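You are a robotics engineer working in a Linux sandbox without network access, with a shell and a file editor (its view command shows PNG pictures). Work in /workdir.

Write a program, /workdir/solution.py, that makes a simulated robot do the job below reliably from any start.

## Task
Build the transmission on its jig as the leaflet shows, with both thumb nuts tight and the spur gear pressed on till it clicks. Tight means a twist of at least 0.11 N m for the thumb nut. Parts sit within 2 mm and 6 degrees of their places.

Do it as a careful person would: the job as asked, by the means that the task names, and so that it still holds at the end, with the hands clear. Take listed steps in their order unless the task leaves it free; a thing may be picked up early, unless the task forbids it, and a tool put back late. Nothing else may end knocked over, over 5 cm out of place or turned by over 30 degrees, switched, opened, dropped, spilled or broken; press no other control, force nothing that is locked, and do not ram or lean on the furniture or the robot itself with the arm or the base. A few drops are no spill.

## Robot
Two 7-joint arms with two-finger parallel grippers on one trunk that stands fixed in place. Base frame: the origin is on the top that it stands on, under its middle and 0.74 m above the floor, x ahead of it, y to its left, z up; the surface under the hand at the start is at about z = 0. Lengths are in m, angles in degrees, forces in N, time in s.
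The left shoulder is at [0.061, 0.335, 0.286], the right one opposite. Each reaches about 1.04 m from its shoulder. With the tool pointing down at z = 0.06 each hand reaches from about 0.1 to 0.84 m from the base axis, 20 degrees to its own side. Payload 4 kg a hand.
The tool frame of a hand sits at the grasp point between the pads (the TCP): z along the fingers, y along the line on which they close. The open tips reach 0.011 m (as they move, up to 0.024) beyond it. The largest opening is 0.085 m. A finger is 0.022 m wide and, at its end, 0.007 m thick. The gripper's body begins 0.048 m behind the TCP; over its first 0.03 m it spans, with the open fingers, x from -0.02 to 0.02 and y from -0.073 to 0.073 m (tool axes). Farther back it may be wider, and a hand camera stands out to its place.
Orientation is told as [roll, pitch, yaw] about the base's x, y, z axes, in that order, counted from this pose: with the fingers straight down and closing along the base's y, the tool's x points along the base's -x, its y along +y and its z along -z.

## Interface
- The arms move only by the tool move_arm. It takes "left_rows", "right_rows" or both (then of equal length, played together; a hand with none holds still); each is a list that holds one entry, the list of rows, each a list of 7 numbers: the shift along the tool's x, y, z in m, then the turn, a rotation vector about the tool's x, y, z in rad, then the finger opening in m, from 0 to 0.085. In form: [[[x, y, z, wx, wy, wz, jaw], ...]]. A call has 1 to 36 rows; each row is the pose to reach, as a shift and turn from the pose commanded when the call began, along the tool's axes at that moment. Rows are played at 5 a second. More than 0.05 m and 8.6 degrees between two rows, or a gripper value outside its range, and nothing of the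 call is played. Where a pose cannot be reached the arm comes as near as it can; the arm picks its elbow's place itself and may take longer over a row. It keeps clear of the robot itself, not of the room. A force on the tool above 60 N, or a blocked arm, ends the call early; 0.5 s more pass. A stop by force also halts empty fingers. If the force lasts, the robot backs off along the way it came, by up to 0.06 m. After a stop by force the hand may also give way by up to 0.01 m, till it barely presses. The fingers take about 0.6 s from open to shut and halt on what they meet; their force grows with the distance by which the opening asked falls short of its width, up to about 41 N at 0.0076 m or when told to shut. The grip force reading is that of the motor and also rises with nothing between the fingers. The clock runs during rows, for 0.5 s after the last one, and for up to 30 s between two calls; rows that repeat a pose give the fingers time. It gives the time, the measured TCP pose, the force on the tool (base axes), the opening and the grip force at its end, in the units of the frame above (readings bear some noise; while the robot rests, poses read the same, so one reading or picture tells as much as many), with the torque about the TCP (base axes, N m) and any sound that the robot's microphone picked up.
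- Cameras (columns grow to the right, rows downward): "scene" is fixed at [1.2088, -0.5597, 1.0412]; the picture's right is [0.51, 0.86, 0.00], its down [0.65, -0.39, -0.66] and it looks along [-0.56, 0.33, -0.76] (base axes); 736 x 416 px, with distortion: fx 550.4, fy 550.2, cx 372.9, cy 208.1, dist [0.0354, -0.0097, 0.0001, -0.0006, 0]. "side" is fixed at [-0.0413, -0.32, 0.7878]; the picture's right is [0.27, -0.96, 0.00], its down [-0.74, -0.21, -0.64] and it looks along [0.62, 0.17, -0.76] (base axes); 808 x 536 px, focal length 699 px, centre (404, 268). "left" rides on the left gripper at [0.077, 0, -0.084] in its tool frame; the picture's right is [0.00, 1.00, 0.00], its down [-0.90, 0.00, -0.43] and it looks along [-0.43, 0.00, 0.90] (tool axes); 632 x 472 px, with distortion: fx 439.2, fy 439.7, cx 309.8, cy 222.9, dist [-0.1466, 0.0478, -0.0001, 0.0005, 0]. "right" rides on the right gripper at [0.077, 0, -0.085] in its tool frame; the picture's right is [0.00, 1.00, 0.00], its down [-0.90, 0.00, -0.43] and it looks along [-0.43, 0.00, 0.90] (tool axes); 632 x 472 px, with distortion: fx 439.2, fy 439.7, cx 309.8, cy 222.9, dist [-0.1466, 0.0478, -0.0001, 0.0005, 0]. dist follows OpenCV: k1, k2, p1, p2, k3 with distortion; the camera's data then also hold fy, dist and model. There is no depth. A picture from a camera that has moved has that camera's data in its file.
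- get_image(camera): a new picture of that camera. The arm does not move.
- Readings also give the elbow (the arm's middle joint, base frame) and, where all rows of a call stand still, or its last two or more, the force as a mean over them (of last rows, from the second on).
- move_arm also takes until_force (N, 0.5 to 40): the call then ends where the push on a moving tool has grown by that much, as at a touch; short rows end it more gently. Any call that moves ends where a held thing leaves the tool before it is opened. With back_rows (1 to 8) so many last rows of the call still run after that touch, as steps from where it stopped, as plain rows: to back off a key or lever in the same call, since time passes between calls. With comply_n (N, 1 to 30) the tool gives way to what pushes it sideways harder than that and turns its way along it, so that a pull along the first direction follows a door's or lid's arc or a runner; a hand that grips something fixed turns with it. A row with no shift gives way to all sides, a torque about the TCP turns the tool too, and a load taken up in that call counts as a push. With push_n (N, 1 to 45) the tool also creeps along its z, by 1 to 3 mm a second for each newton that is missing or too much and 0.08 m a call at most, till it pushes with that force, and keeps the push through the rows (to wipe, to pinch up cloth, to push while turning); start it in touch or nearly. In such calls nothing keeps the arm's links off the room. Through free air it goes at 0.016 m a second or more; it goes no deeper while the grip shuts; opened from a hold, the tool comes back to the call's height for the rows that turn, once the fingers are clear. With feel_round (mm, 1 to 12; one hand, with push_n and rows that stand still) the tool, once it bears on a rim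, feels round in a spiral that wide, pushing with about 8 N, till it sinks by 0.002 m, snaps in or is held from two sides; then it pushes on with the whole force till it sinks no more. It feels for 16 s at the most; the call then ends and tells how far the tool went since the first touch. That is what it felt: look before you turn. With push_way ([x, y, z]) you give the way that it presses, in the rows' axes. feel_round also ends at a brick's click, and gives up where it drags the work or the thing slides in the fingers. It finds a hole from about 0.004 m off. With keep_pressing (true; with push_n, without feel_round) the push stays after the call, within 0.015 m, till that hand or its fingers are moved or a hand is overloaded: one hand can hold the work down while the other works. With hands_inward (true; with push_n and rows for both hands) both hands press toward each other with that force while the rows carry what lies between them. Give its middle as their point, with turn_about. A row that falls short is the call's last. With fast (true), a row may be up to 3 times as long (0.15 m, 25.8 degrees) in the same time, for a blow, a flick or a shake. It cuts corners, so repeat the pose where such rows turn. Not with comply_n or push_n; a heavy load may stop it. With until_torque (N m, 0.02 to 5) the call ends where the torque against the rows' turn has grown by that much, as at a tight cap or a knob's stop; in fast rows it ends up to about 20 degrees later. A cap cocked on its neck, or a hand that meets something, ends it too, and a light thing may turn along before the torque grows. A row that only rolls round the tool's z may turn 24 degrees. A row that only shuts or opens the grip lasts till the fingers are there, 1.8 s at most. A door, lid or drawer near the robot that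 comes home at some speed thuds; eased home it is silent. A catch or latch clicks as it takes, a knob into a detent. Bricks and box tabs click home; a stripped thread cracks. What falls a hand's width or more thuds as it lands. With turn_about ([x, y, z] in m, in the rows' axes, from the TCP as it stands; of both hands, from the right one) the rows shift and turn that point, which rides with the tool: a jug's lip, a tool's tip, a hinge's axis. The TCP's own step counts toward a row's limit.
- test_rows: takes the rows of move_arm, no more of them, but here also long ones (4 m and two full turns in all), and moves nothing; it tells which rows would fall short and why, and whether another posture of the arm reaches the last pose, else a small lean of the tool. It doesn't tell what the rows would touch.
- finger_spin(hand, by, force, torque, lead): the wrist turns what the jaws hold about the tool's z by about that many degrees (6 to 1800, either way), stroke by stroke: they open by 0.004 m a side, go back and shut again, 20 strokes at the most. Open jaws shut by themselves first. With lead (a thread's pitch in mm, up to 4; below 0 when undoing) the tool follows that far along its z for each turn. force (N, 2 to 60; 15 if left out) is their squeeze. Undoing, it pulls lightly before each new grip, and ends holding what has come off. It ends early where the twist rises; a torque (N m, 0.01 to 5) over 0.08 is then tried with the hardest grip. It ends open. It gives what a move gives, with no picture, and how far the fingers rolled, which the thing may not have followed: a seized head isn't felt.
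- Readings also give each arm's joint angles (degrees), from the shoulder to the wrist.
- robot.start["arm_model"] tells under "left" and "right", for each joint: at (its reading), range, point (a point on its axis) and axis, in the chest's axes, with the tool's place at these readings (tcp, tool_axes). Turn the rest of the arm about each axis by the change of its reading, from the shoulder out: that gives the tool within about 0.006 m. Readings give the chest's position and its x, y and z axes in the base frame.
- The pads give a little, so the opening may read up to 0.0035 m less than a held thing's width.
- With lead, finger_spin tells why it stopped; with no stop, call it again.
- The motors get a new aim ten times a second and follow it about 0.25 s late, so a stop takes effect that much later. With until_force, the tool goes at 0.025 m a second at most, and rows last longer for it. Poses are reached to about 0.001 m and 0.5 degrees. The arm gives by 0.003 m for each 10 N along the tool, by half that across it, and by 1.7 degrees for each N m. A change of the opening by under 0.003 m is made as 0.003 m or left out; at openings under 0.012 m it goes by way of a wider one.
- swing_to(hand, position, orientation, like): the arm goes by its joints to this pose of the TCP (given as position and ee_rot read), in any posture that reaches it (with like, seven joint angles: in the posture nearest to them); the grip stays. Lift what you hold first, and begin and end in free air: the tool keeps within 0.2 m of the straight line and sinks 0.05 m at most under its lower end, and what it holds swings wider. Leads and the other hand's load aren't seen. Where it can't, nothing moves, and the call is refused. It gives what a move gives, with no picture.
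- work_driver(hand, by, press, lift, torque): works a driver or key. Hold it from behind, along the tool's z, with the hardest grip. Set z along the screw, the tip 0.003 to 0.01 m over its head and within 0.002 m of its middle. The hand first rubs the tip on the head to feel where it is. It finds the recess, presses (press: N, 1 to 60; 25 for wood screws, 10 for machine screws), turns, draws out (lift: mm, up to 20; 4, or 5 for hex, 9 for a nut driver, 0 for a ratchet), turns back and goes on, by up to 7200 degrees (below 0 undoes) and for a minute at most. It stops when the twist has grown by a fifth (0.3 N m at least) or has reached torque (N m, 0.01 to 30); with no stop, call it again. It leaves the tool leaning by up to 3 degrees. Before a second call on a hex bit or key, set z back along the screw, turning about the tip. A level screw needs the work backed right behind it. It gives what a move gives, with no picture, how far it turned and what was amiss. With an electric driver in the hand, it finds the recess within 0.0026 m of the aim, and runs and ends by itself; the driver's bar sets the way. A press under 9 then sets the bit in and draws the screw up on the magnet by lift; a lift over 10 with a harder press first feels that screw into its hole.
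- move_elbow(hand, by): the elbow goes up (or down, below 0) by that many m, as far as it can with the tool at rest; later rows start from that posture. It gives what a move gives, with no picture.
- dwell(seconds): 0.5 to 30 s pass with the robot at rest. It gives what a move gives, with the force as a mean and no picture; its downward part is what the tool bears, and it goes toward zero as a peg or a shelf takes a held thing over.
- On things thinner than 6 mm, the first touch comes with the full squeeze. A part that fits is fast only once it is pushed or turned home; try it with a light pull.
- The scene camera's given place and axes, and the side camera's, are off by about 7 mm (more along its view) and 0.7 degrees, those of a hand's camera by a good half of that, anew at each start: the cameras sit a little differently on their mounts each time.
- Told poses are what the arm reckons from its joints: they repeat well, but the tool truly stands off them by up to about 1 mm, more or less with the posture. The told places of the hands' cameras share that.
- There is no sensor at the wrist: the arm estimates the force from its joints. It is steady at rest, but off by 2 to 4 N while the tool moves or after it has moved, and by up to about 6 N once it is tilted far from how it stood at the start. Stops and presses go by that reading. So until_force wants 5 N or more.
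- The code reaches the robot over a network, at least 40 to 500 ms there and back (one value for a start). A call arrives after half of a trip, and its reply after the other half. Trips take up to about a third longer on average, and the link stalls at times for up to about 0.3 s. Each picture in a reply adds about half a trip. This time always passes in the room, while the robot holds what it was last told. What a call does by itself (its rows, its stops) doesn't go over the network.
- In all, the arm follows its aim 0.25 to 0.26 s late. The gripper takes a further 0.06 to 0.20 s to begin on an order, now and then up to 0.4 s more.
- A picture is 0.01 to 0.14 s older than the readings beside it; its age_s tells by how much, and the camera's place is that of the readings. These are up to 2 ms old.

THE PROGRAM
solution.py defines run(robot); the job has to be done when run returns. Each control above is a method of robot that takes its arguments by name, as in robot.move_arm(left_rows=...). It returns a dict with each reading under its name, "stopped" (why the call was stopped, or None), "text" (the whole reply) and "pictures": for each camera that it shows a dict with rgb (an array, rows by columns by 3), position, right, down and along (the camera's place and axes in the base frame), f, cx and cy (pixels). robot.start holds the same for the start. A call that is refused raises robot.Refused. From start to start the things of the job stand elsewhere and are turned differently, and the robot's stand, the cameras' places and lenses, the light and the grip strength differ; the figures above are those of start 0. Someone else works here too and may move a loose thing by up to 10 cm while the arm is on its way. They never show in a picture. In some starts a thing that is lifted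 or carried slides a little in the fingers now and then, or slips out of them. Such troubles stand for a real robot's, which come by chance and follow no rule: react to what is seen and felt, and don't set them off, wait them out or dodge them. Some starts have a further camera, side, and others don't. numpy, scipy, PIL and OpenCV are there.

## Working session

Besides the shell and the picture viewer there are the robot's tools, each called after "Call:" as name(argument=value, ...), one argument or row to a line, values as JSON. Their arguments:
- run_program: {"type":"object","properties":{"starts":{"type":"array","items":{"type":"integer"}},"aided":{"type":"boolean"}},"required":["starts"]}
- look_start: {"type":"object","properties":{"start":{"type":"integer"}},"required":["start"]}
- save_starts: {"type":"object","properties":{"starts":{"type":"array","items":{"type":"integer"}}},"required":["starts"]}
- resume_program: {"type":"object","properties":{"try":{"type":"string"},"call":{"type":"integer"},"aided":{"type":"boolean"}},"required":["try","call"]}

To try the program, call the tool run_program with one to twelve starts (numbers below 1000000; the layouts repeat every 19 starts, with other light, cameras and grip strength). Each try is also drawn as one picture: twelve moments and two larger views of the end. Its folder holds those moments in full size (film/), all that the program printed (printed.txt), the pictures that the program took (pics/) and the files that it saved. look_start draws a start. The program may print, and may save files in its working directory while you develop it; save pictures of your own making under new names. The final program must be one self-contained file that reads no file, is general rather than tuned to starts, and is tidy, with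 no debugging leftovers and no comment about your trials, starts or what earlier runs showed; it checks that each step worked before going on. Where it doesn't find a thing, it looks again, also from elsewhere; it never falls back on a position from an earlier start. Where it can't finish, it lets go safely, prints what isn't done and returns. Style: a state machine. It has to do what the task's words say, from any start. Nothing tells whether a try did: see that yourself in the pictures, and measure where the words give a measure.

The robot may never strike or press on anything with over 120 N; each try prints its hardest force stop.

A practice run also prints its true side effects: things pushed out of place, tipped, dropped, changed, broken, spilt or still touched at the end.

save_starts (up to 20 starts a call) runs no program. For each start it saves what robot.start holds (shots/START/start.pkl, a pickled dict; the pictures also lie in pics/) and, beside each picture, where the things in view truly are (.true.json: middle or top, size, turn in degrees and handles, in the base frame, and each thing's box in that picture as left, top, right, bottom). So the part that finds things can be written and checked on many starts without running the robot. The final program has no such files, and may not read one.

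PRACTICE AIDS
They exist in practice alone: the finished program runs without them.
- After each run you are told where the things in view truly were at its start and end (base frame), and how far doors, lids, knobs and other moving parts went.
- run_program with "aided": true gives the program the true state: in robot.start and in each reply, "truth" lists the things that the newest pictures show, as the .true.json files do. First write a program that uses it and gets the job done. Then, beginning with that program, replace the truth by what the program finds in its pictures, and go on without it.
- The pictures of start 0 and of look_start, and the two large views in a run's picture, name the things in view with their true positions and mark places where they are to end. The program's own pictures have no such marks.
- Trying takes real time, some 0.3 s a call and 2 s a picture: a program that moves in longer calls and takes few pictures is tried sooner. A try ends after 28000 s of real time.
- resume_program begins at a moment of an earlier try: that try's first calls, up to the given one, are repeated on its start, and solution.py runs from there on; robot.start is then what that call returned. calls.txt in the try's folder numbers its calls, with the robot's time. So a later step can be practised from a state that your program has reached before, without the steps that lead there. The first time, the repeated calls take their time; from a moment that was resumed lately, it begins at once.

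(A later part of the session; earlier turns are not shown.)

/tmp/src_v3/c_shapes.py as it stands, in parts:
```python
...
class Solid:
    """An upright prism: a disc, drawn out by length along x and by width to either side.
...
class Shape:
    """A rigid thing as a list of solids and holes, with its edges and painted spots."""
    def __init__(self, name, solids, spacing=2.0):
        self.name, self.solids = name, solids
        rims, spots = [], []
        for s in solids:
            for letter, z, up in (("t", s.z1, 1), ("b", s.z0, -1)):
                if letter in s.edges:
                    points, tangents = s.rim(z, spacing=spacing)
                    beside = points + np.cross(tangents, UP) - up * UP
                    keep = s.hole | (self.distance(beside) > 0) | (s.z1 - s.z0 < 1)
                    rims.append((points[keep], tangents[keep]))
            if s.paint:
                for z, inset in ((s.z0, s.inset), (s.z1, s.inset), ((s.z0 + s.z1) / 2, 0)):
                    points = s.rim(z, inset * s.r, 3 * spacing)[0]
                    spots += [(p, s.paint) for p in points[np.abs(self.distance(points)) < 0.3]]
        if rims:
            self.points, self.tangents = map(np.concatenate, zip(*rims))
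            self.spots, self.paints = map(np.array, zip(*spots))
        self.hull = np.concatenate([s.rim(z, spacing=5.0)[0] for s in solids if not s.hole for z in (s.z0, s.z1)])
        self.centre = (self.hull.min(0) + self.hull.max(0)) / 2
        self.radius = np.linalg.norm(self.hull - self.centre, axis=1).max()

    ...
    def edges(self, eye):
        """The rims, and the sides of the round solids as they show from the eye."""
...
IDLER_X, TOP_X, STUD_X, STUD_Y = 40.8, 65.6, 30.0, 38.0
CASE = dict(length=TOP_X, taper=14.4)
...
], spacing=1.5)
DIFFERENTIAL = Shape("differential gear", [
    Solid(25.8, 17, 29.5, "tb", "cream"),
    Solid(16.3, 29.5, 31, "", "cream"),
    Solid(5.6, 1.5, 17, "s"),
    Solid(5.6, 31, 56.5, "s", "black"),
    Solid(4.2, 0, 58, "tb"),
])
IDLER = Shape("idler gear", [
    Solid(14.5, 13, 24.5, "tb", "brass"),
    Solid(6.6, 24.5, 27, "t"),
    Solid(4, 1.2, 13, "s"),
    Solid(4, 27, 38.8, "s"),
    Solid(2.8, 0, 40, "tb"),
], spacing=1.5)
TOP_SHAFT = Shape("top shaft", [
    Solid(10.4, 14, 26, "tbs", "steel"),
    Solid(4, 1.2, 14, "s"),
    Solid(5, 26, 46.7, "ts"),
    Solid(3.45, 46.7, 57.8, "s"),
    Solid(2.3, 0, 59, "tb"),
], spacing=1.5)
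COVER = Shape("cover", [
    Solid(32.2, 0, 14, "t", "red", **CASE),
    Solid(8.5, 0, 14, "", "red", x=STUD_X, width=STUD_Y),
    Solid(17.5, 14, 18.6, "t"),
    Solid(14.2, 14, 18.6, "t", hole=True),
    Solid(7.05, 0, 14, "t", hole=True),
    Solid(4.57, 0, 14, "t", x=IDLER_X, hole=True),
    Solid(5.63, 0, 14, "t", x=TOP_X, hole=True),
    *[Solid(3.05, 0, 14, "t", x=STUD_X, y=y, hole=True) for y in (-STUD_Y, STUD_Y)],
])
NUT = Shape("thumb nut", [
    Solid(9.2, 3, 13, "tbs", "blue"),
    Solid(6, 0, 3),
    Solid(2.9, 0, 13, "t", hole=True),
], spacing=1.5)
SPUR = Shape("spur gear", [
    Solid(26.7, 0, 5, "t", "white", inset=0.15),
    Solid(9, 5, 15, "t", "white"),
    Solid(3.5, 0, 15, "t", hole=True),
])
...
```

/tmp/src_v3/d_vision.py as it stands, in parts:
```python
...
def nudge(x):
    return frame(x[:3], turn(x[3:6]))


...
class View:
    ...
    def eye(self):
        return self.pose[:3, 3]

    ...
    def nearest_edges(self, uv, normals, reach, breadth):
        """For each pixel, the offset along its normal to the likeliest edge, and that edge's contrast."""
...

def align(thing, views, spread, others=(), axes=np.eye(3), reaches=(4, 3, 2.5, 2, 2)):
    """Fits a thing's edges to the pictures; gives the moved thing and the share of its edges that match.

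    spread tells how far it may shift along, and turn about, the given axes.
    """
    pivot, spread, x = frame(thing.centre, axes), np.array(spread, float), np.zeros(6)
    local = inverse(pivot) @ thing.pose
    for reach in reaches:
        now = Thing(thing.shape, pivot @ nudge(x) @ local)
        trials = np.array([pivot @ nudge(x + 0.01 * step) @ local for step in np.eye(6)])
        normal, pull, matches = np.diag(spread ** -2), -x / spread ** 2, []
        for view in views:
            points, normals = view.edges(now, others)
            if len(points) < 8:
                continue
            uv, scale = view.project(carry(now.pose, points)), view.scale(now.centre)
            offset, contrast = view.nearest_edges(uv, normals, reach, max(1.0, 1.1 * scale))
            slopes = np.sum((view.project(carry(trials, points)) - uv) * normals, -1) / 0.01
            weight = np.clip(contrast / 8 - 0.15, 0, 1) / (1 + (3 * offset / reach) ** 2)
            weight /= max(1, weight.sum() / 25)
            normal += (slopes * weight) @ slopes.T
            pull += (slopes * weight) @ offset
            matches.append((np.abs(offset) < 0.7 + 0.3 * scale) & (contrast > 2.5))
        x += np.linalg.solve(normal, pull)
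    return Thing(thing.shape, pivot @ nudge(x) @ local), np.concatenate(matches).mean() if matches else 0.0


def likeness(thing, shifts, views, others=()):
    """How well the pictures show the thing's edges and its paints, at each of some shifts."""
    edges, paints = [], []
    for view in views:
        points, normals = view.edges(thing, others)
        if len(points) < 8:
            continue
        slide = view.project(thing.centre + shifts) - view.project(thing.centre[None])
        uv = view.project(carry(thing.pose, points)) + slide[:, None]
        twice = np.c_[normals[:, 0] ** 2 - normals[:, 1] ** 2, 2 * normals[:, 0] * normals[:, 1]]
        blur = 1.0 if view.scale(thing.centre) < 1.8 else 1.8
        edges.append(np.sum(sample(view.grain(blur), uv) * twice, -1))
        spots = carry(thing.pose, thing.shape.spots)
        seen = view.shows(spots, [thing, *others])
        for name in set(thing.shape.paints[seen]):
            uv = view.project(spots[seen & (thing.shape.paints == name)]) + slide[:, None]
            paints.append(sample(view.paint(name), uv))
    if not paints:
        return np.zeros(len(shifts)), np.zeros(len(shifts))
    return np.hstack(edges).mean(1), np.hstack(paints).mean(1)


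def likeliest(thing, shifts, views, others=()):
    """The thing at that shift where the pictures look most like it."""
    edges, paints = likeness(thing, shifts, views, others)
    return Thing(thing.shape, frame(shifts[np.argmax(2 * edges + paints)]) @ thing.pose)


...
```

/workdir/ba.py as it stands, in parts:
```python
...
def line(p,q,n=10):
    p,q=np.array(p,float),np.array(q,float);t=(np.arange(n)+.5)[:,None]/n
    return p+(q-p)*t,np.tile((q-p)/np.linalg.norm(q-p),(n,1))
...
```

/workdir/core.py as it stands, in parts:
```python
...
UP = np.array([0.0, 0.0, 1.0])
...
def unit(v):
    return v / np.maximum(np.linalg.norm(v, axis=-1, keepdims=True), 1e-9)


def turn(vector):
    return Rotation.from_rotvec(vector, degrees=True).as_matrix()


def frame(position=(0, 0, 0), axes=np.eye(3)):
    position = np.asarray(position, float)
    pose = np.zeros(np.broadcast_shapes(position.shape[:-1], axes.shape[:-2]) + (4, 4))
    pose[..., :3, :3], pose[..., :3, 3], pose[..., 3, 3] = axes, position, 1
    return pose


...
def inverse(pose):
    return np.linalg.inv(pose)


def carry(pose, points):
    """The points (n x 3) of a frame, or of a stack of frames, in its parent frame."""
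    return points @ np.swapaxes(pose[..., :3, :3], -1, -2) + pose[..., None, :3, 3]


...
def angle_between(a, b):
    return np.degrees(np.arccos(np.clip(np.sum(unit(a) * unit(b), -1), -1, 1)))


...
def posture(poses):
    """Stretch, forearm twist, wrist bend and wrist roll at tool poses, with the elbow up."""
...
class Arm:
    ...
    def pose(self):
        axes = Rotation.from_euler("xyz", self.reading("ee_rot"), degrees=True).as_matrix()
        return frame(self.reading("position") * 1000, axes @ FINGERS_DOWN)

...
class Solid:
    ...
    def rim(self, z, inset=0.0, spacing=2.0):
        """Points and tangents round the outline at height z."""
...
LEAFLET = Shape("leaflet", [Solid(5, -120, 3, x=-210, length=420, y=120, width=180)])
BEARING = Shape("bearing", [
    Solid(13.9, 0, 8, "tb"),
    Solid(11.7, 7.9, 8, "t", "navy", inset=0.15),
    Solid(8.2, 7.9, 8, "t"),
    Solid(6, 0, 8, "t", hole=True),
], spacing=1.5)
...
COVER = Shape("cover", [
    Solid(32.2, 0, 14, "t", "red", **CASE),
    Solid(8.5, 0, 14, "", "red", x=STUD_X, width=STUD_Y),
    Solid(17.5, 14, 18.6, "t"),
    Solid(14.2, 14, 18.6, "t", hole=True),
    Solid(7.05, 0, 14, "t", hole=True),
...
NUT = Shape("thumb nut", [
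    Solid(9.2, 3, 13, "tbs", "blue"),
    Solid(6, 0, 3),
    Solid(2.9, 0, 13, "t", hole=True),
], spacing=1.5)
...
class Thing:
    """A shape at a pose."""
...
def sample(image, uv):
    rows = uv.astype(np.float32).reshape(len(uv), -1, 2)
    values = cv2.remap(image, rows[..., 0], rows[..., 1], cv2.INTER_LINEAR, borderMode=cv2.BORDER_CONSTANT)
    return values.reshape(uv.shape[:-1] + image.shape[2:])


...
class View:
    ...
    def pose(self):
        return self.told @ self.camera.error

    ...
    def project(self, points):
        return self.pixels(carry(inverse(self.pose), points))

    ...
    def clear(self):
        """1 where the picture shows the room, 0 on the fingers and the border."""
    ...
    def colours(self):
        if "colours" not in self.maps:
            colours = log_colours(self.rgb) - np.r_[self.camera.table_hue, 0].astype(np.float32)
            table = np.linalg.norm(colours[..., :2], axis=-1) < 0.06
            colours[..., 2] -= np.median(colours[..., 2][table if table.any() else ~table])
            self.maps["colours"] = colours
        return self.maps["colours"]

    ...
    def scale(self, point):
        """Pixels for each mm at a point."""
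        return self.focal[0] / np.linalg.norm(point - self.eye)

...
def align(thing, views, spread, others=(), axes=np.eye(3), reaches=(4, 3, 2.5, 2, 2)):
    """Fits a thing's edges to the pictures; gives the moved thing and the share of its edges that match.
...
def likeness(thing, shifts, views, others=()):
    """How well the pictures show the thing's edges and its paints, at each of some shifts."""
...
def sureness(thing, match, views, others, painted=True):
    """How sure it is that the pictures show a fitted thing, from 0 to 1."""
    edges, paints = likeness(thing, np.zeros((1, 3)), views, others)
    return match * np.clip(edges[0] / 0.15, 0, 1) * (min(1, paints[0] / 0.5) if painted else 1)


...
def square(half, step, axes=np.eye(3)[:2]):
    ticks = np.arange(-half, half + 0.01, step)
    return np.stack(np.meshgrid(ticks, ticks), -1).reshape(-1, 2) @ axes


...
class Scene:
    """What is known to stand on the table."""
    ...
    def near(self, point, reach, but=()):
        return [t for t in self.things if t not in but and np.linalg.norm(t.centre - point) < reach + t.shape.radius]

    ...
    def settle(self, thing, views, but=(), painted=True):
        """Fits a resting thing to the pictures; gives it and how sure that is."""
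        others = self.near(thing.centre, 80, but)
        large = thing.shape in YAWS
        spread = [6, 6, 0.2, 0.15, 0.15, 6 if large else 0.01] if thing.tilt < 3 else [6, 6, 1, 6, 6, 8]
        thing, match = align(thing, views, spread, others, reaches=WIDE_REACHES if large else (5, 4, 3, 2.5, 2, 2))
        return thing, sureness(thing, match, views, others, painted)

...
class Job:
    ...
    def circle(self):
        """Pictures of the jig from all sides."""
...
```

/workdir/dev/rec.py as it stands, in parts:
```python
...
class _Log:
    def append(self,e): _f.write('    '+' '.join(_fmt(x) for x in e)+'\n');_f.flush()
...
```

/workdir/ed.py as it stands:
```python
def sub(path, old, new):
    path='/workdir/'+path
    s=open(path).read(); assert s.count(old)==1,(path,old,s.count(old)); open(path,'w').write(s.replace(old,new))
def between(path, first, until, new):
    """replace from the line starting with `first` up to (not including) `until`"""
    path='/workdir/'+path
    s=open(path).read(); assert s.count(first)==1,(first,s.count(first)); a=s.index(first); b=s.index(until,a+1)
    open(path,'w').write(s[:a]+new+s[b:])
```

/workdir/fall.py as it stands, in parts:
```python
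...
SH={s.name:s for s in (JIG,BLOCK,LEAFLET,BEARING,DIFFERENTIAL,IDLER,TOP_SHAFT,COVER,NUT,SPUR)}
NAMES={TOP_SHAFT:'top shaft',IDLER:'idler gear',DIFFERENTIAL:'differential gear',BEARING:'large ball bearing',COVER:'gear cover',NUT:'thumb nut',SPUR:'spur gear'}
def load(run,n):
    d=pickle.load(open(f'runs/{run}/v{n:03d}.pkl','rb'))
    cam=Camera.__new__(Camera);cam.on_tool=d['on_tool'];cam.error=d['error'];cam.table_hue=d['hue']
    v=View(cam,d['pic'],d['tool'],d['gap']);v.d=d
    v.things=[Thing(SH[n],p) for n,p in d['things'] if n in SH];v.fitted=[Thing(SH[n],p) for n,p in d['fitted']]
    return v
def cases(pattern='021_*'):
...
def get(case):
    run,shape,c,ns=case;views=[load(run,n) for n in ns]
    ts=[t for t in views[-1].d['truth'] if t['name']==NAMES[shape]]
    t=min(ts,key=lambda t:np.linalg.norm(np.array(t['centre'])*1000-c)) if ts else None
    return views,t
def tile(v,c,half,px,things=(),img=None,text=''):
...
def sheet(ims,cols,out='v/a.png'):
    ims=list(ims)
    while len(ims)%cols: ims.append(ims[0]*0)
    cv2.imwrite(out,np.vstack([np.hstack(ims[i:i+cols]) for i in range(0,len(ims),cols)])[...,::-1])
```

View /workdir/v/a.png

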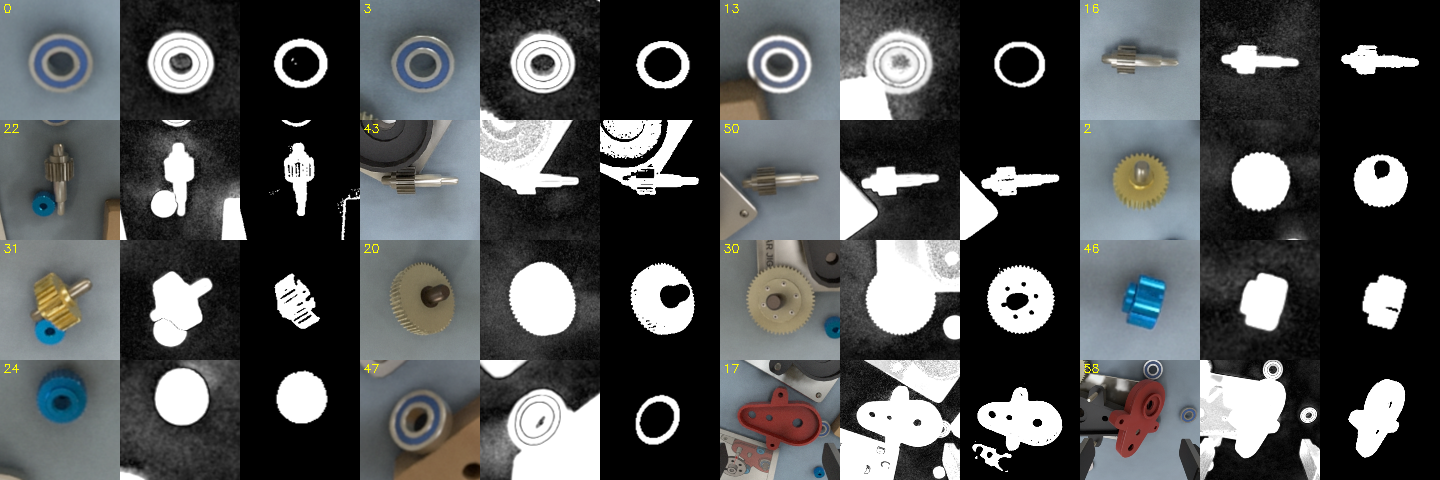

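```bash
cd /workdir && cat > t_study.py <<'E'
from fall import *
import sys,time
for sh in SH.values():
    sh.bodies=[np.r_[s.rim(s.z0,spacing=6.)[0],s.rim(s.z1,spacing=6.)[0]] for s in sh.solids if not s.hole]

def attitudes(shape, step=12):
    """The axes of a shape for all the ways in which it can lie."""
    spins = range(0, 360, 15) if shape is COVER else [0]
    return [turn(UP * yaw) @ turn([0, tilt, 0]) @ turn(UP * spin)
            for tilt in range(0, 91 if shape is BEARING else 181, step)
            for yaw in np.linspace(0, 360, int(360 * np.sin(np.radians(tilt)) / step) + 1, endpoint=False) for spin in spins]

def fill(view, things, size, origin=0, shrink=1.0):
    mask = np.zeros(size, np.float32)
    for thing in things:
        for body in thing.shape.bodies:
            uv = (view.project(carry(thing.pose, body)) - origin) / shrink
            cv2.fillConvexPoly(mask, cv2.convexHull((16 * uv).astype(np.int32)), 1, shift=4)
    return mask

def evidence(view, shape, known):
    paint=shape.paints[0];size=view.rgb.shape[:2]
    grow=lambda things: cv2.dilate(fill(view, things, size), np.ones((7, 7)))
    other = np.clip(np.linalg.norm(view.colours()[..., :2], axis=-1) / 0.025 - 3.2, -1, 1)
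    alike = [t for t in known if t.shape in (LEAFLET, shape) or paint in ('steel','white')]
    own = view.paint(paint) * (1 - grow(alike))
    e = np.where(grow(known) > 0, np.minimum(other, -0.1), other)
    return np.where(own > 0, 1, e).astype(np.float32) * view.clear()

def outline_fits(shape, views, maps, centre, reach, floor):
    cell = shape.radius / 20
    ticks = np.arange(-reach, reach + 0.01, max(1,cell))
    centres = centre + np.stack(np.meshgrid(ticks, ticks, ticks), -1).reshape(-1, 3)
    frames = []
    half=int(26+1.8*reach/cell)
    for view, image in zip(views, maps):
        shrink, uv = view.scale(centre) * cell, view.project(centre[None])[0]
        grid = uv + shrink * np.stack(np.meshgrid(*[np.arange(-half, half + 1)] * 2), -1)
        frames.append((view, sample(cv2.GaussianBlur(image, (0, 0), shrink / 2), grid), uv - 26 * shrink, shrink,
                       ((view.project(centres) - uv) / shrink + half - 26).reshape(len(ticks)**2,-1,2).astype(np.float32)))
    out=[]
    for axes in attitudes(shape,15 if shape is COVER else 12):
        thing = Thing(shape, frame(centre - axes @ shape.centre, axes))
        scores = sum(sample(cv2.matchTemplate(patch, fill(view, [thing], (53, 53), origin, shrink), cv2.TM_CCORR), at).ravel()
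                     for view, patch, origin, shrink, at in frames)
        low=centres[:,2]+((shape.hull-shape.centre)@axes[2]).min()
        scores=scores-1e4*(low<-2)
        k=scores.argmax()
        out.append((scores[k],Thing(shape, frame(centres[k] - centre) @ thing.pose)))
    return sorted(out,key=lambda o:-o[0])

def study(shape,views,spot,known,dbg=False):
    maps=[evidence(v,shape,known) for v in views]
    centre=spot
    for reach in (24,9):
        fits=outline_fits(shape,views,maps,centre,reach,0);centre=fits[0][1].centre
    top=fits[0][0];others=[t for t in known if np.linalg.norm(t.centre-centre)<90+t.shape.radius]
    shifts=np.array(list(product((-1.6,-.8,0,.8,1.6),repeat=3)))
    ranked=[]
    for score,thing in fits[:30]:
        e,p=likeness(thing,shifts,views,others);k=np.argmax(2*e+p)
        ranked.append((2*e[k]+p[k]+score/top,Thing(shape,frame(shifts[k])@thing.pose)))
    res=[]
    for _,thing in sorted(ranked,key=lambda r:-r[0])[:8]:
        seen,match=align(thing,views,[5,5,5,10,10,10 if shape is COVER else .01],others,axes=thing.pose[:3,:3],reaches=(9,7,5,4,3,2.5,2,2))
        e,p=likeness(seen,np.zeros((1,3)),views,others)
        sil=sum((fill(v,[seen],m.shape)*m).sum()/(v.scale(centre)*shape.radius/20)**2 for v,m in zip(views,maps))/top
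        res.append((sureness(seen,match,views,others),sil,e[0],p[0],seen))
    res.sort(key=lambda r:-(r[0]+r[1]+r[2]))
    return res
if __name__=='__main__':
    C=cases();rng=np.random.default_rng(0);ims=[]
    ks=[int(a) for a in sys.argv[1:]] or [k for k in range(len(C)) if k not in (4,5,6,7,8,9,10,11,12,53)]
    for k in ks:
        views,t=get(C[k]);c=np.array(t['centre'])*1000;shape=C[k][1];t0=time.time()
        res=study(shape,views,np.r_[c[:2]+rng.uniform(-8,8,2),max(15,c[2]-10)],views[0].things)
        s=res[0][-1];alt=[r for r in res if angle_between(r[-1].pose[:3,2],s.pose[:3,2])>8][:1]
        print(k,shape.name[:5],'t',t['tilt'],'got %.1f'%s.tilt,s.centre-c,'%.2f %.2f %.2f %.2f'%res[0][:4],'| alt',*['%.0f %.2f %.2f %.2f'%(r[-1].tilt,*r[:3]) for r in alt],'%.0fs'%(time.time()-t0),'  <<<' if abs(min(s.tilt,180-s.tilt if shape is BEARING else 999)-min(t['tilt'],180-t['tilt'] if shape is BEARING else 999))>3 or np.linalg.norm(s.centre-c)>2 else '',flush=True)
        if len(ks)<13: ims+=[tile(v,s.centre,shape.radius*1.3+8,240,[s],text=str(k)) for v in views]
    if ims: sheet(ims,6)
E
python3 t_study.py
```

```text
0 beari t 0 got 0.9 [0.3 0.4 1. ] 0.96 0.98 0.88 0.81 | alt 1s 
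1 diffe t 40 got 42.6 [0.8 0.8 1.7] 0.73 0.97 0.69 0.88 | alt 137 0.62 0.96 0.64 2s   <<<
2 idler t 49 got 49.0 [-0.2  0.5  1.4] 0.80 0.99 0.49 0.82 | alt 131 0.73 0.97 0.45 2s 
3 beari t 180 got 1.2 [-0.4 -1.3  1.3] 0.96 1.00 0.84 0.77 | alt 2s 
13 beari t 0 got 0.9 [ 0.2 -0.1  0.7] 0.91 0.99 0.81 0.74 | alt 2s 
14 diffe t 40 got 40.6 [ 0.4 -0.   0.9] 0.75 1.04 0.66 0.87 | alt 137 0.57 0.96 0.43 2s 
15 idler t 49 got 49.8 [0.4 0.4 1.5] 0.74 0.98 0.54 0.89 | alt 131 0.66 0.96 0.56 2s 
16 top s t 90 got 89.4 [-0.4 -0.1  0.1] 0.67 1.17 0.29 0.92 | alt 103 0.62 0.89 0.23 2s 
17 cover t 176 got 165.4 [ 0.8 -1.1  6.1] 0.69 1.08 0.75 0.90 | alt 164 0.64 1.10 0.71 14s   <<<
18 thumb t 0 got 1.7 [-0.6  0.5 -0. ] 0.97 0.99 0.91 0.96 | alt 178 0.96 0.99 0.90 1s 
19 beari t 180 got 1.0 [0.3 0.4 0.4] 0.97 1.01 0.91 0.72 | alt 1s 
20 diffe t 126 got 124.9 [ 0.3 -0.7  0.6] 0.74 1.07 0.56 0.92 | alt 55 0.67 0.94 0.43 2s 
21 idler t 127 got 127.3 [-0.7 -0.5  1.1] 0.80 0.99 0.49 0.84 | alt 52 0.68 0.95 0.33 2s 
22 top s t 90 got 90.8 [-0.2  0.1  0.3] 0.71 1.15 0.33 0.88 | alt 107 0.59 0.96 0.20 2s 
23 cover t 6 got 6.4 [-0.3  0.3 -0.2] 0.93 1.08 0.84 0.94 | alt 173 0.80 0.87 0.87 14s 
24 thumb t 160 got 176.8 [-0.7  8.4 -3.1] 0.93 1.01 0.90 0.92 | alt 3 0.87 1.02 0.90 2s   <<<
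25 thumb t 160 got 178.1 [-0.5  8.4 -3. ] 0.98 1.01 0.90 0.94 | alt 1 0.91 1.02 0.89 2s   <<<
26 beari t 180 got 2.1 [ 1.5 -0.3  1.9] 0.90 0.96 0.89 0.74 | alt 7 0.71 0.96 0.89 3s   <<<
27 diffe t 0 got 1.2 [0.8 0.3 0.3] 0.79 1.02 0.57 0.82 | alt 11 0.49 0.97 0.35 2s 
28 idler t 90 got 90.4 [ 2.1 -0.4  1.2] 0.82 1.05 0.42 0.82 | alt 89 0.74 1.01 0.32 2s   <<<
29 beari t 0 got 0.2 [-0.6 -0.4  0.3] 0.96 0.97 0.86 0.76 | alt 2s 
30 diffe t 23 got 24.5 [ 0.3 -0.6  1.4] 0.78 1.00 0.63 0.86 | alt 25 0.46 0.97 0.33 3s 
31 idler t 90 got 90.2 [-0.3 -0.   1.3] 0.77 1.02 0.43 0.83 | alt 90 0.71 0.96 0.37 2s 
32 top s t 90 got 90.4 [ 0.5 -0.9  0.5] 0.71 1.11 0.35 0.97 | alt 101 0.58 0.88 0.25 2s 
33 cover t 0 got 179.4 [ 0.3 -0.5  9. ] 0.94 0.90 0.90 0.74 | alt 173 0.66 1.03 0.75 14s   <<<
34 thumb t 0 got 0.9 [-0.3 -0.4 -0.1] 0.96 0.98 0.88 0.74 | alt 180 0.95 0.99 0.87 2s 
35 thumb t 0 got 1.1 [-0.1 -0.1  0.1] 0.91 1.00 0.87 0.69 | alt 179 0.88 1.01 0.89 2s 
36 beari t 0 got 0.2 [ 0.2 -0.2  0.4] 0.93 0.91 0.88 0.73 | alt 22 0.61 0.94 0.72 1s 
37 diffe t 126 got 126.3 [-0.  -0.5 -0.3] 0.75 1.04 0.62 0.75 | alt 54 0.67 1.01 0.51 2s 
38 idler t 127 got 125.8 [-0.   0.1  1.1] 0.84 0.97 0.59 0.82 | alt 54 0.69 0.96 0.44 2s 
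39 top s t 0 got 0.2 [-0.4 -0.3  0.7] 0.76 1.18 0.47 0.74 | alt 10 0.54 0.99 0.31 2s 
40 beari t 0 got 0.5 [-0.4  0.1  0.8] 0.98 0.96 0.92 0.79 | alt 1s 
41 diffe t 0 got 2.3 [ 0.3 -0.3  0.5] 0.79 1.02 0.61 0.84 | alt 9 0.63 0.99 0.40 2s 
42 idler t 90 got 89.2 [-0.1 -0.4  0.3] 0.82 1.03 0.47 0.81 | alt 90 0.74 0.99 0.31 2s 
43 top s t 90 got 86.8 [0.7 0.2 0.2] 0.65 1.47 0.25 0.80 | alt 78 0.68 1.44 0.19 3s   <<<
44 cover t 0 got 0.1 [-0.5 -0.6 -0.3] 0.96 1.05 0.86 0.92 | alt 179 0.95 0.81 0.90 14s 
45 thumb t 0 got 0.7 [-0.7  0.2 -0. ] 0.98 1.00 0.88 0.73 | alt 179 0.97 1.01 0.87 2s 
46 thumb t 90 got 90.0 [-0.4 -0.6  0.2] 0.90 1.04 0.65 0.82 | alt 154 0.64 0.97 0.58 1s 
47 beari t 52 got 53.7 [-0.5 -0.1  1.8] 0.92 0.98 0.73 0.70 | alt 40 0.48 0.91 0.57 2s 
48 diffe t 40 got 41.6 [-0.3 -0.3  2.1] 0.77 1.07 0.63 0.84 | alt 136 0.53 0.97 0.44 2s   <<<
49 idler t 49 got 49.4 [-0.1 -0.3  2.3] 0.76 0.99 0.45 0.69 | alt 131 0.68 0.95 0.42 2s   <<<
50 top s t 90 got 89.8 [0.3 0.5 0.5] 0.51 1.14 0.29 0.95 | alt 75 0.45 1.04 0.24 2s 
51 cover t 9 got 9.5 [ 0.4 -0.   1.2] 0.74 1.07 0.80 0.90 | alt 161 0.74 0.96 0.76 15s 
52 beari t 51 got 52.7 [-0.7 -0.1  1.9] 0.86 0.98 0.66 0.60 | alt 48 0.68 0.98 0.55 2s   <<<
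54 beari t 180 got 0.3 [ 1.3 -0.4  0.7] 0.93 1.02 0.87 0.76 | alt 3s 
55 diffe t 0 got 1.4 [ 1.2 -1.4 -0.4] 0.73 1.00 0.59 0.73 | alt 9 0.60 0.99 0.43 3s 
56 idler t 49 got 48.7 [ 1.2 -1.6  1.5] 0.74 1.00 0.52 0.85 | alt 131 0.72 0.98 0.52 2s   <<<
57 top s t 90 got 85.9 [ 1.1  0.  -0.1] 0.63 1.22 0.26 0.88 | alt 94 0.61 1.17 0.24 2s   <<<
58 cover t 43 got 43.9 [ 0.8 -1.1  1.4] 0.85 1.06 0.77 0.91 | alt 133 0.64 1.00 0.47 17s 
59 thumb t 153 got 123.9 [14.7 22.  21.1] 0.00 1.07 0.40 0.00 | alt 120 0.00 1.10 0.30 2s   <<<
60 beari t 180 got 0.9 [0.9 0.5 0.5] 0.94 0.96 0.89 0.75 | alt 2s 
61 diffe t 40 got 39.0 [-0.2  0.7 -0.3] 0.79 1.26 0.64 0.85 | alt 26 0.62 0.99 0.40 2s 
62 idler t 49 got 49.4 [-0.2  1.1  1. ] 0.77 0.99 0.53 0.95 | alt 131 0.70 0.98 0.55 3s 
```

```bash
cd /workdir && python3 - <<'E'
from t_study import *
C=cases();ims=[]
for k,h in ((57,34),(32,34),(28,26),(17,70),(24,16),(46,16)):
    views,t=get(C[k]);c=np.array(t['centre'])*1000;shape=C[k][1]
    s=study(shape,views,c,views[0].things)[0][-1]
    ims+=[tile(v,s.centre,h,360,[s],text=str(k)) for v in views[:2]]
sheet(ims,4)
E
```

```text
(no output)
```

View /workdir/v/a.png

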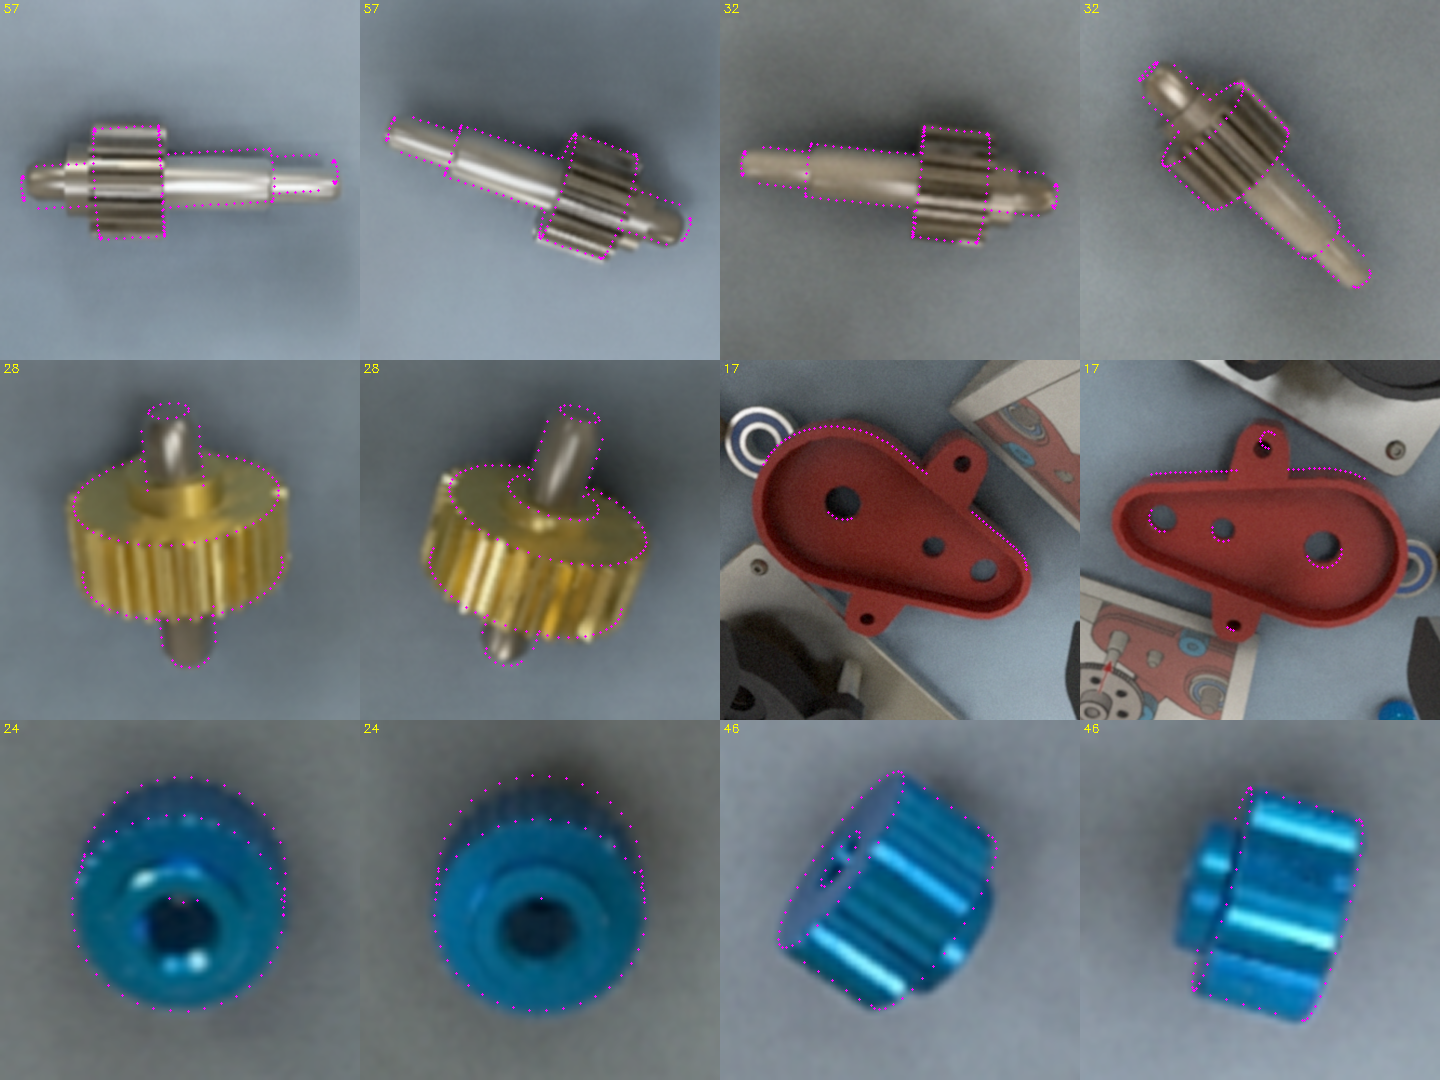

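```bash
cd /workdir && python3 - <<'E'
from t_study import *
C=cases();rows=[]
for ks,L,R in (((16,22,32,50),64,15),((28,31,42,38),44,15),((20,37,14,61),62,15),((46,46,46,46),20,15)):
    ims=[]
    for k in ks:
        views,t=get(C[k]);c=np.array(t['centre'])*1000;shape=C[k][1]
        s=study(shape,views,c,views[0].things)[0][-1]
        v=sorted(views,key=lambda v:abs(unit(v.eye-s.centre)@s.pose[:3,2]))[len(ims)%3 if shape is NUT else 0]
        s=align(s,[v],[2,2,.1,.1,.1,3])[0]
        a=s.pose[:3,2];b=unit(np.cross(a,v.eye-s.centre));px=6
        z,r=np.meshgrid(np.arange(-2,62,1/px),np.arange(-R,R,1/px))
        im=sample((255*(v.rgb/255)**.7).astype(np.uint8),v.project(s.pose[:3,3]+z[...,None]*a+r[...,None]*b)).copy()
        for zz in range(0,62,5): cv2.line(im,((zz+2)*px,0),((zz+2)*px,8 if zz%10 else 16),(255,0,0),1)
        for so in shape.solids:
            if not so.hole:
                for sg in (-1,1):
                    for zz in np.arange(so.z0,so.z1+.01,1): cv2.circle(im,(int((zz+2)*px),int((R+sg*so.r)*px)),0,(255,0,255),-1)
        cv2.putText(im,'%d %.0f'%(k,angle_between(v.eye-s.centre,a)),(3,172),0,.4,(255,255,0),1);ims.append(im)
    rows+=ims
sheet(rows,4)
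E
```

```text
(no output)
```

View /workdir/v/a.png

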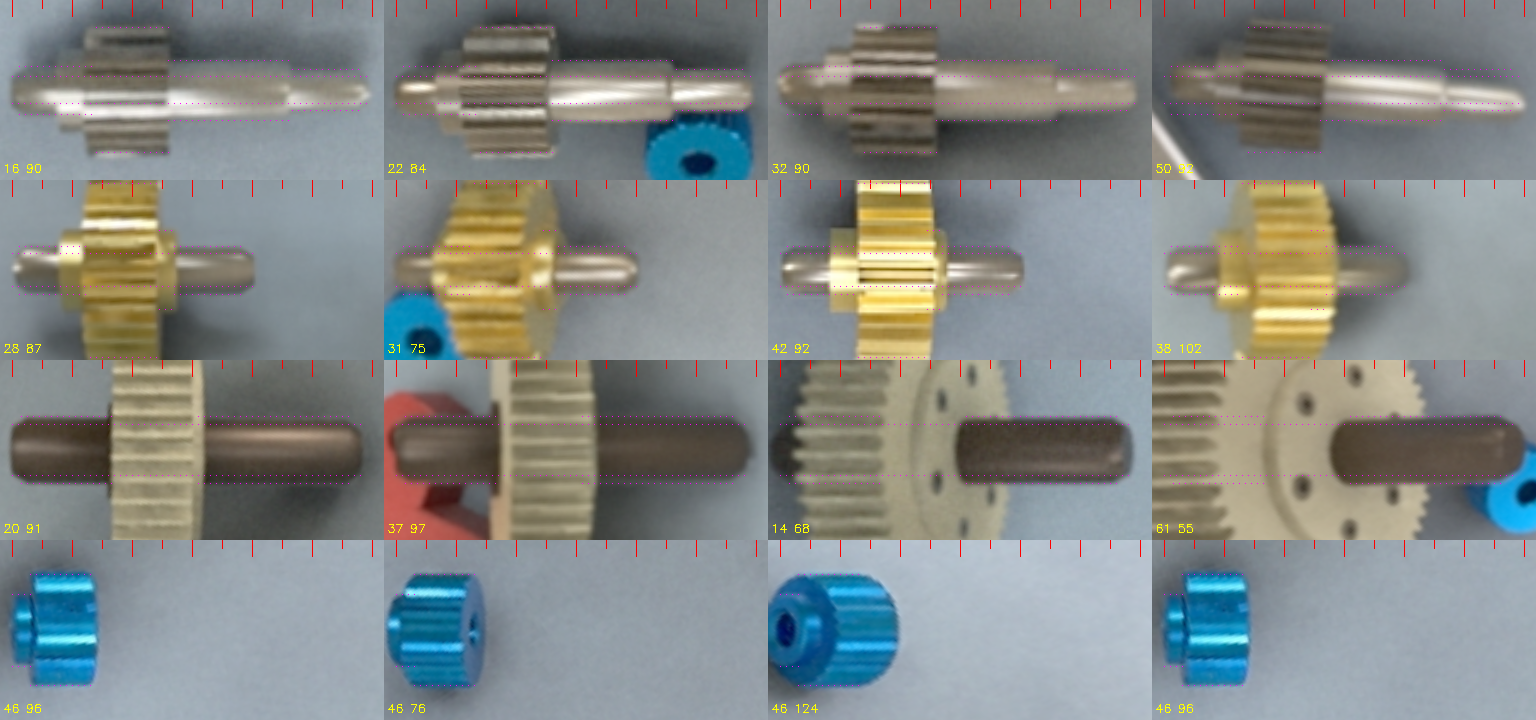

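```bash
cd /workdir && cat > t_nom.py <<'E'
# nominal inspect / in-hand fits against the truth, over recorded runs
from fall import *
import sys,collections
res=collections.defaultdict(list)
for f in sorted(glob.glob('runs/020_*/v*.pkl')+glob.glob('runs/021_*/v*.pkl')):
    d=pickle.load(open(f,'rb'))
    if d['state']!='inspect' or SH[d['part'][0]] not in (DIFFERENTIAL,IDLER,TOP_SHAFT,NUT,COVER): continue
    v=load(f.split('/')[1],int(f[-7:-4]));part=Thing(SH[d['part'][0]],d['part'][1])
    ts=[t for t in d['truth'] if t['name']==NAMES[part.shape] and t['tilt']==0 and np.linalg.norm(np.array(t['centre'])*1000-part.centre)<5]
    if not ts or part.tilt>3: continue
    sc=Scene();sc.things=[t for t in v.things if np.linalg.norm(t.centre-part.centre)>1]
    seen,sure=sc.settle(likeliest(part,square(6,.6),[v],sc.near(part.centre,45)),[v],[part],False)
    e=seen.centre-np.array(ts[0]['centre'])*1000
    res[part.shape.name].append([e@v.tool[:3,0],e@v.tool[:3,1],sure])
for k,a in res.items():
    a=np.array(a);print(k,len(a),'mean',a.mean(0).round(2).tolist(),'sd',a.std(0).round(2).tolist(),'min sure %.2f'%a[:,2].min())
E
python3 t_nom.py; python3 - <<'E'
from ed import *
between('src/c_shapes.py','DIFFERENTIAL = Shape(','SPUR = Shape(','''DIFFERENTIAL = Shape("differential gear", [
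    Solid(25.8, 17.2, 29.5, "tb", "cream"),
    Solid(16.3, 29.5, 31.3, "", "cream"),
    Solid(7.8, 15.5, 17.2, "b"),
    Solid(5.6, 1.5, 15.5, "s"),
    Solid(5.6, 31.3, 56.5, "s", "black"),
    Solid(4.2, 0, 58, "tb"),
])
IDLER = Shape("idler gear", [
    Solid(14.5, 13, 24.8, "tb", "brass"),
    Solid(6.7, 8, 13, "bs"),
    Solid(6.7, 24.8, 27, "t"),
    Solid(3.9, 1.2, 8, "s"),
    Solid(3.9, 27, 38.8, "s"),
    Solid(2.6, 0, 40, "tb"),
], spacing=1.5)
TOP_SHAFT = Shape("top shaft", [
    Solid(10.5, 13, 25.4, "tbs", "steel"),
    Solid(6.7, 8, 13, "bs"),
    Solid(3.9, 1.2, 8, "s"),
    Solid(5, 25.4, 46.5, "ts"),
    Solid(3.25, 46.5, 57.8, "s"),
    Solid(2.3, 0, 59, "tb"),
], spacing=1.5)
COVER = Shape("cover", [
    Solid(32.2, 0, 14, "tb", "red", **CASE),
    Solid(8.5, 0, 14, "", "red", x=STUD_X, width=STUD_Y),
    Solid(17.5, 14, 18.6, "t"),
    Solid(14.2, 14, 18.6, "t", hole=True),
    Solid(28.9, 0, 10, "b", hole=True, **CASE),
    Solid(7.05, 10, 14, "tb", hole=True),
    Solid(4.57, 10, 14, "tb", x=IDLER_X, hole=True),
    Solid(5.63, 10, 14, "tb", x=TOP_X, hole=True),
    *[Solid(3.05, 0, 14, "tb", x=STUD_X, y=y, hole=True) for y in (-STUD_Y, STUD_Y)],
])
NUT = Shape("thumb nut", [
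    Solid(9.2, 3, 13, "tbs", "blue"),
    Solid(5.8, 0, 3, "b"),
    Solid(2.9, 0, 13, "tb", hole=True),
], spacing=1.5)
''')
sub('src/c_shapes.py','''        self.hull = np.concatenate([s.rim(z, spacing=5.0)[0] for s in solids if not s.hole for z in (s.z0, s.z1)])
''','''        self.bodies = [np.concatenate([s.rim(z, spacing=5.0)[0] for z in (s.z0, s.z1)]) for s in solids if not s.hole]
        self.hull = np.concatenate(self.bodies)
''')
between('src/d_vision.py','def align(','def likeness(','''def align(thing, views, spread, others=(), axes=np.eye(3), reaches=(4, 3, 2.5, 2, 2)):
    """Fits a thing's edges to the pictures; gives the moved thing and the share of its edges that match.

    spread tells how far it may shift along, and turn about, the given axes. Where there are several
    pictures, each may also shift a little by itself, for the arm's error in its posture.
    """
    slack = [0.5 * view.scale(thing.centre) if len(views) > 1 else 0.001 for view in views]
    pivot, spread = frame(thing.centre, axes), np.r_[spread, np.repeat(slack, 2)]
    local, x = inverse(pivot) @ thing.pose, np.zeros(len(spread))
    for reach in reaches:
        now = Thing(thing.shape, pivot @ nudge(x) @ local)
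        trials = np.array([pivot @ nudge(x[:6] + 0.01 * step) @ local for step in np.eye(6)])
        normal, pull, matches = np.diag(spread ** -2), -x / spread ** 2, []
        for k, view in enumerate(views):
            points, normals = view.edges(now, others)
            if len(points) < 8:
                continue
            own, slopes = slice(6 + 2 * k, 8 + 2 * k), np.zeros((len(x), len(points)))
            uv, scale = view.project(carry(now.pose, points)), view.scale(now.centre)
            offset, contrast = view.nearest_edges(uv + x[own], normals, reach, max(1.0, 1.1 * scale))
            slopes[:6], slopes[own] = np.sum((view.project(carry(trials, points)) - uv) * normals, -1) / 0.01, normals.T
            weight = np.clip(contrast / 8 - 0.15, 0, 1) / (1 + (3 * offset / reach) ** 2)
            weight /= max(1, weight.sum() / 25)
            normal += (slopes * weight) @ slopes.T
            pull += (slopes * weight) @ offset
            matches.append((np.abs(offset) < 0.7 + 0.3 * scale) & (contrast > 2.5))
        x += np.linalg.solve(normal, pull)
    return Thing(thing.shape, pivot @ nudge(x) @ local), np.concatenate(matches).mean() if matches else 0.0


''')
E
python3 build.py && python3 t_nom.py; python3 - <<'E'
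from t_study import *
C=cases();ims=[]
for k,h in ((17,70),(44,70)):
    views,t=get(C[k]);c=np.array(t['centre'])*1000;shape=C[k][1]
    r=study(shape,views,c,views[0].things);s=r[0][-1];print([(round(x[-1].tilt),np.round(x[:3],2).tolist()) for x in r],s.centre-c)
    ims+=[tile(v,s.centre,h,480,[s],text=str(k)) for v in views]
sheet(ims,3)
E
```

```text
differential gear 20 mean [-1.12, -0.01, 0.73] sd [0.53, 0.41, 0.05] min sure 0.62
idler gear 22 mean [-0.63, 0.03, 0.81] sd [0.57, 0.33, 0.06] min sure 0.66
top shaft 24 mean [-0.68, 0.03, 0.8] sd [0.52, 0.49, 0.07] min sure 0.55
cover 17 mean [-0.3, 0.06, 0.95] sd [0.56, 0.49, 0.02] min sure 0.91
thumb nut 31 mean [-0.37, 0.0, 0.97] sd [0.51, 0.53, 0.02] min sure 0.93
1478 lines
differential gear 20 mean [-1.12, -0.01, 0.73] sd [0.53, 0.41, 0.06] min sure 0.61
idler gear 22 mean [-0.67, -0.03, 0.8] sd [0.49, 0.36, 0.05] min sure 0.71
top shaft 24 mean [-0.88, 0.04, 0.81] sd [0.48, 0.47, 0.07] min sure 0.59
cover 17 mean [-0.33, 0.06, 0.92] sd [0.57, 0.49, 0.03] min sure 0.85
thumb nut 31 mean [-0.36, 0.0, 0.97] sd [0.51, 0.53, 0.02] min sure 0.92
[(170, [0.48, 1.12, 0.66]), (167, [0.47, 1.09, 0.6]), (179, [0.54, 1.09, 0.52]), (15, [0.37, 1.08, 0.35]), (2, [0.38, 1.09, 0.33]), (166, [0.31, 1.05, 0.39]), (12, [0.33, 1.05, 0.35]), (14, [0.33, 0.99, 0.31])] [ 0.2 -0.   2.7]
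[(0, [0.93, 1.03, 0.83]), (177, [0.42, 1.02, 0.45]), (164, [0.42, 0.93, 0.47]), (165, [0.4, 0.91, 0.43]), (165, [0.34, 0.87, 0.33]), (165, [0.31, 0.84, 0.33]), (165, [0.29, 0.86, 0.32]), (164, [0.3, 0.79, 0.29])] [-0.5 -0.5 -0.6]
```

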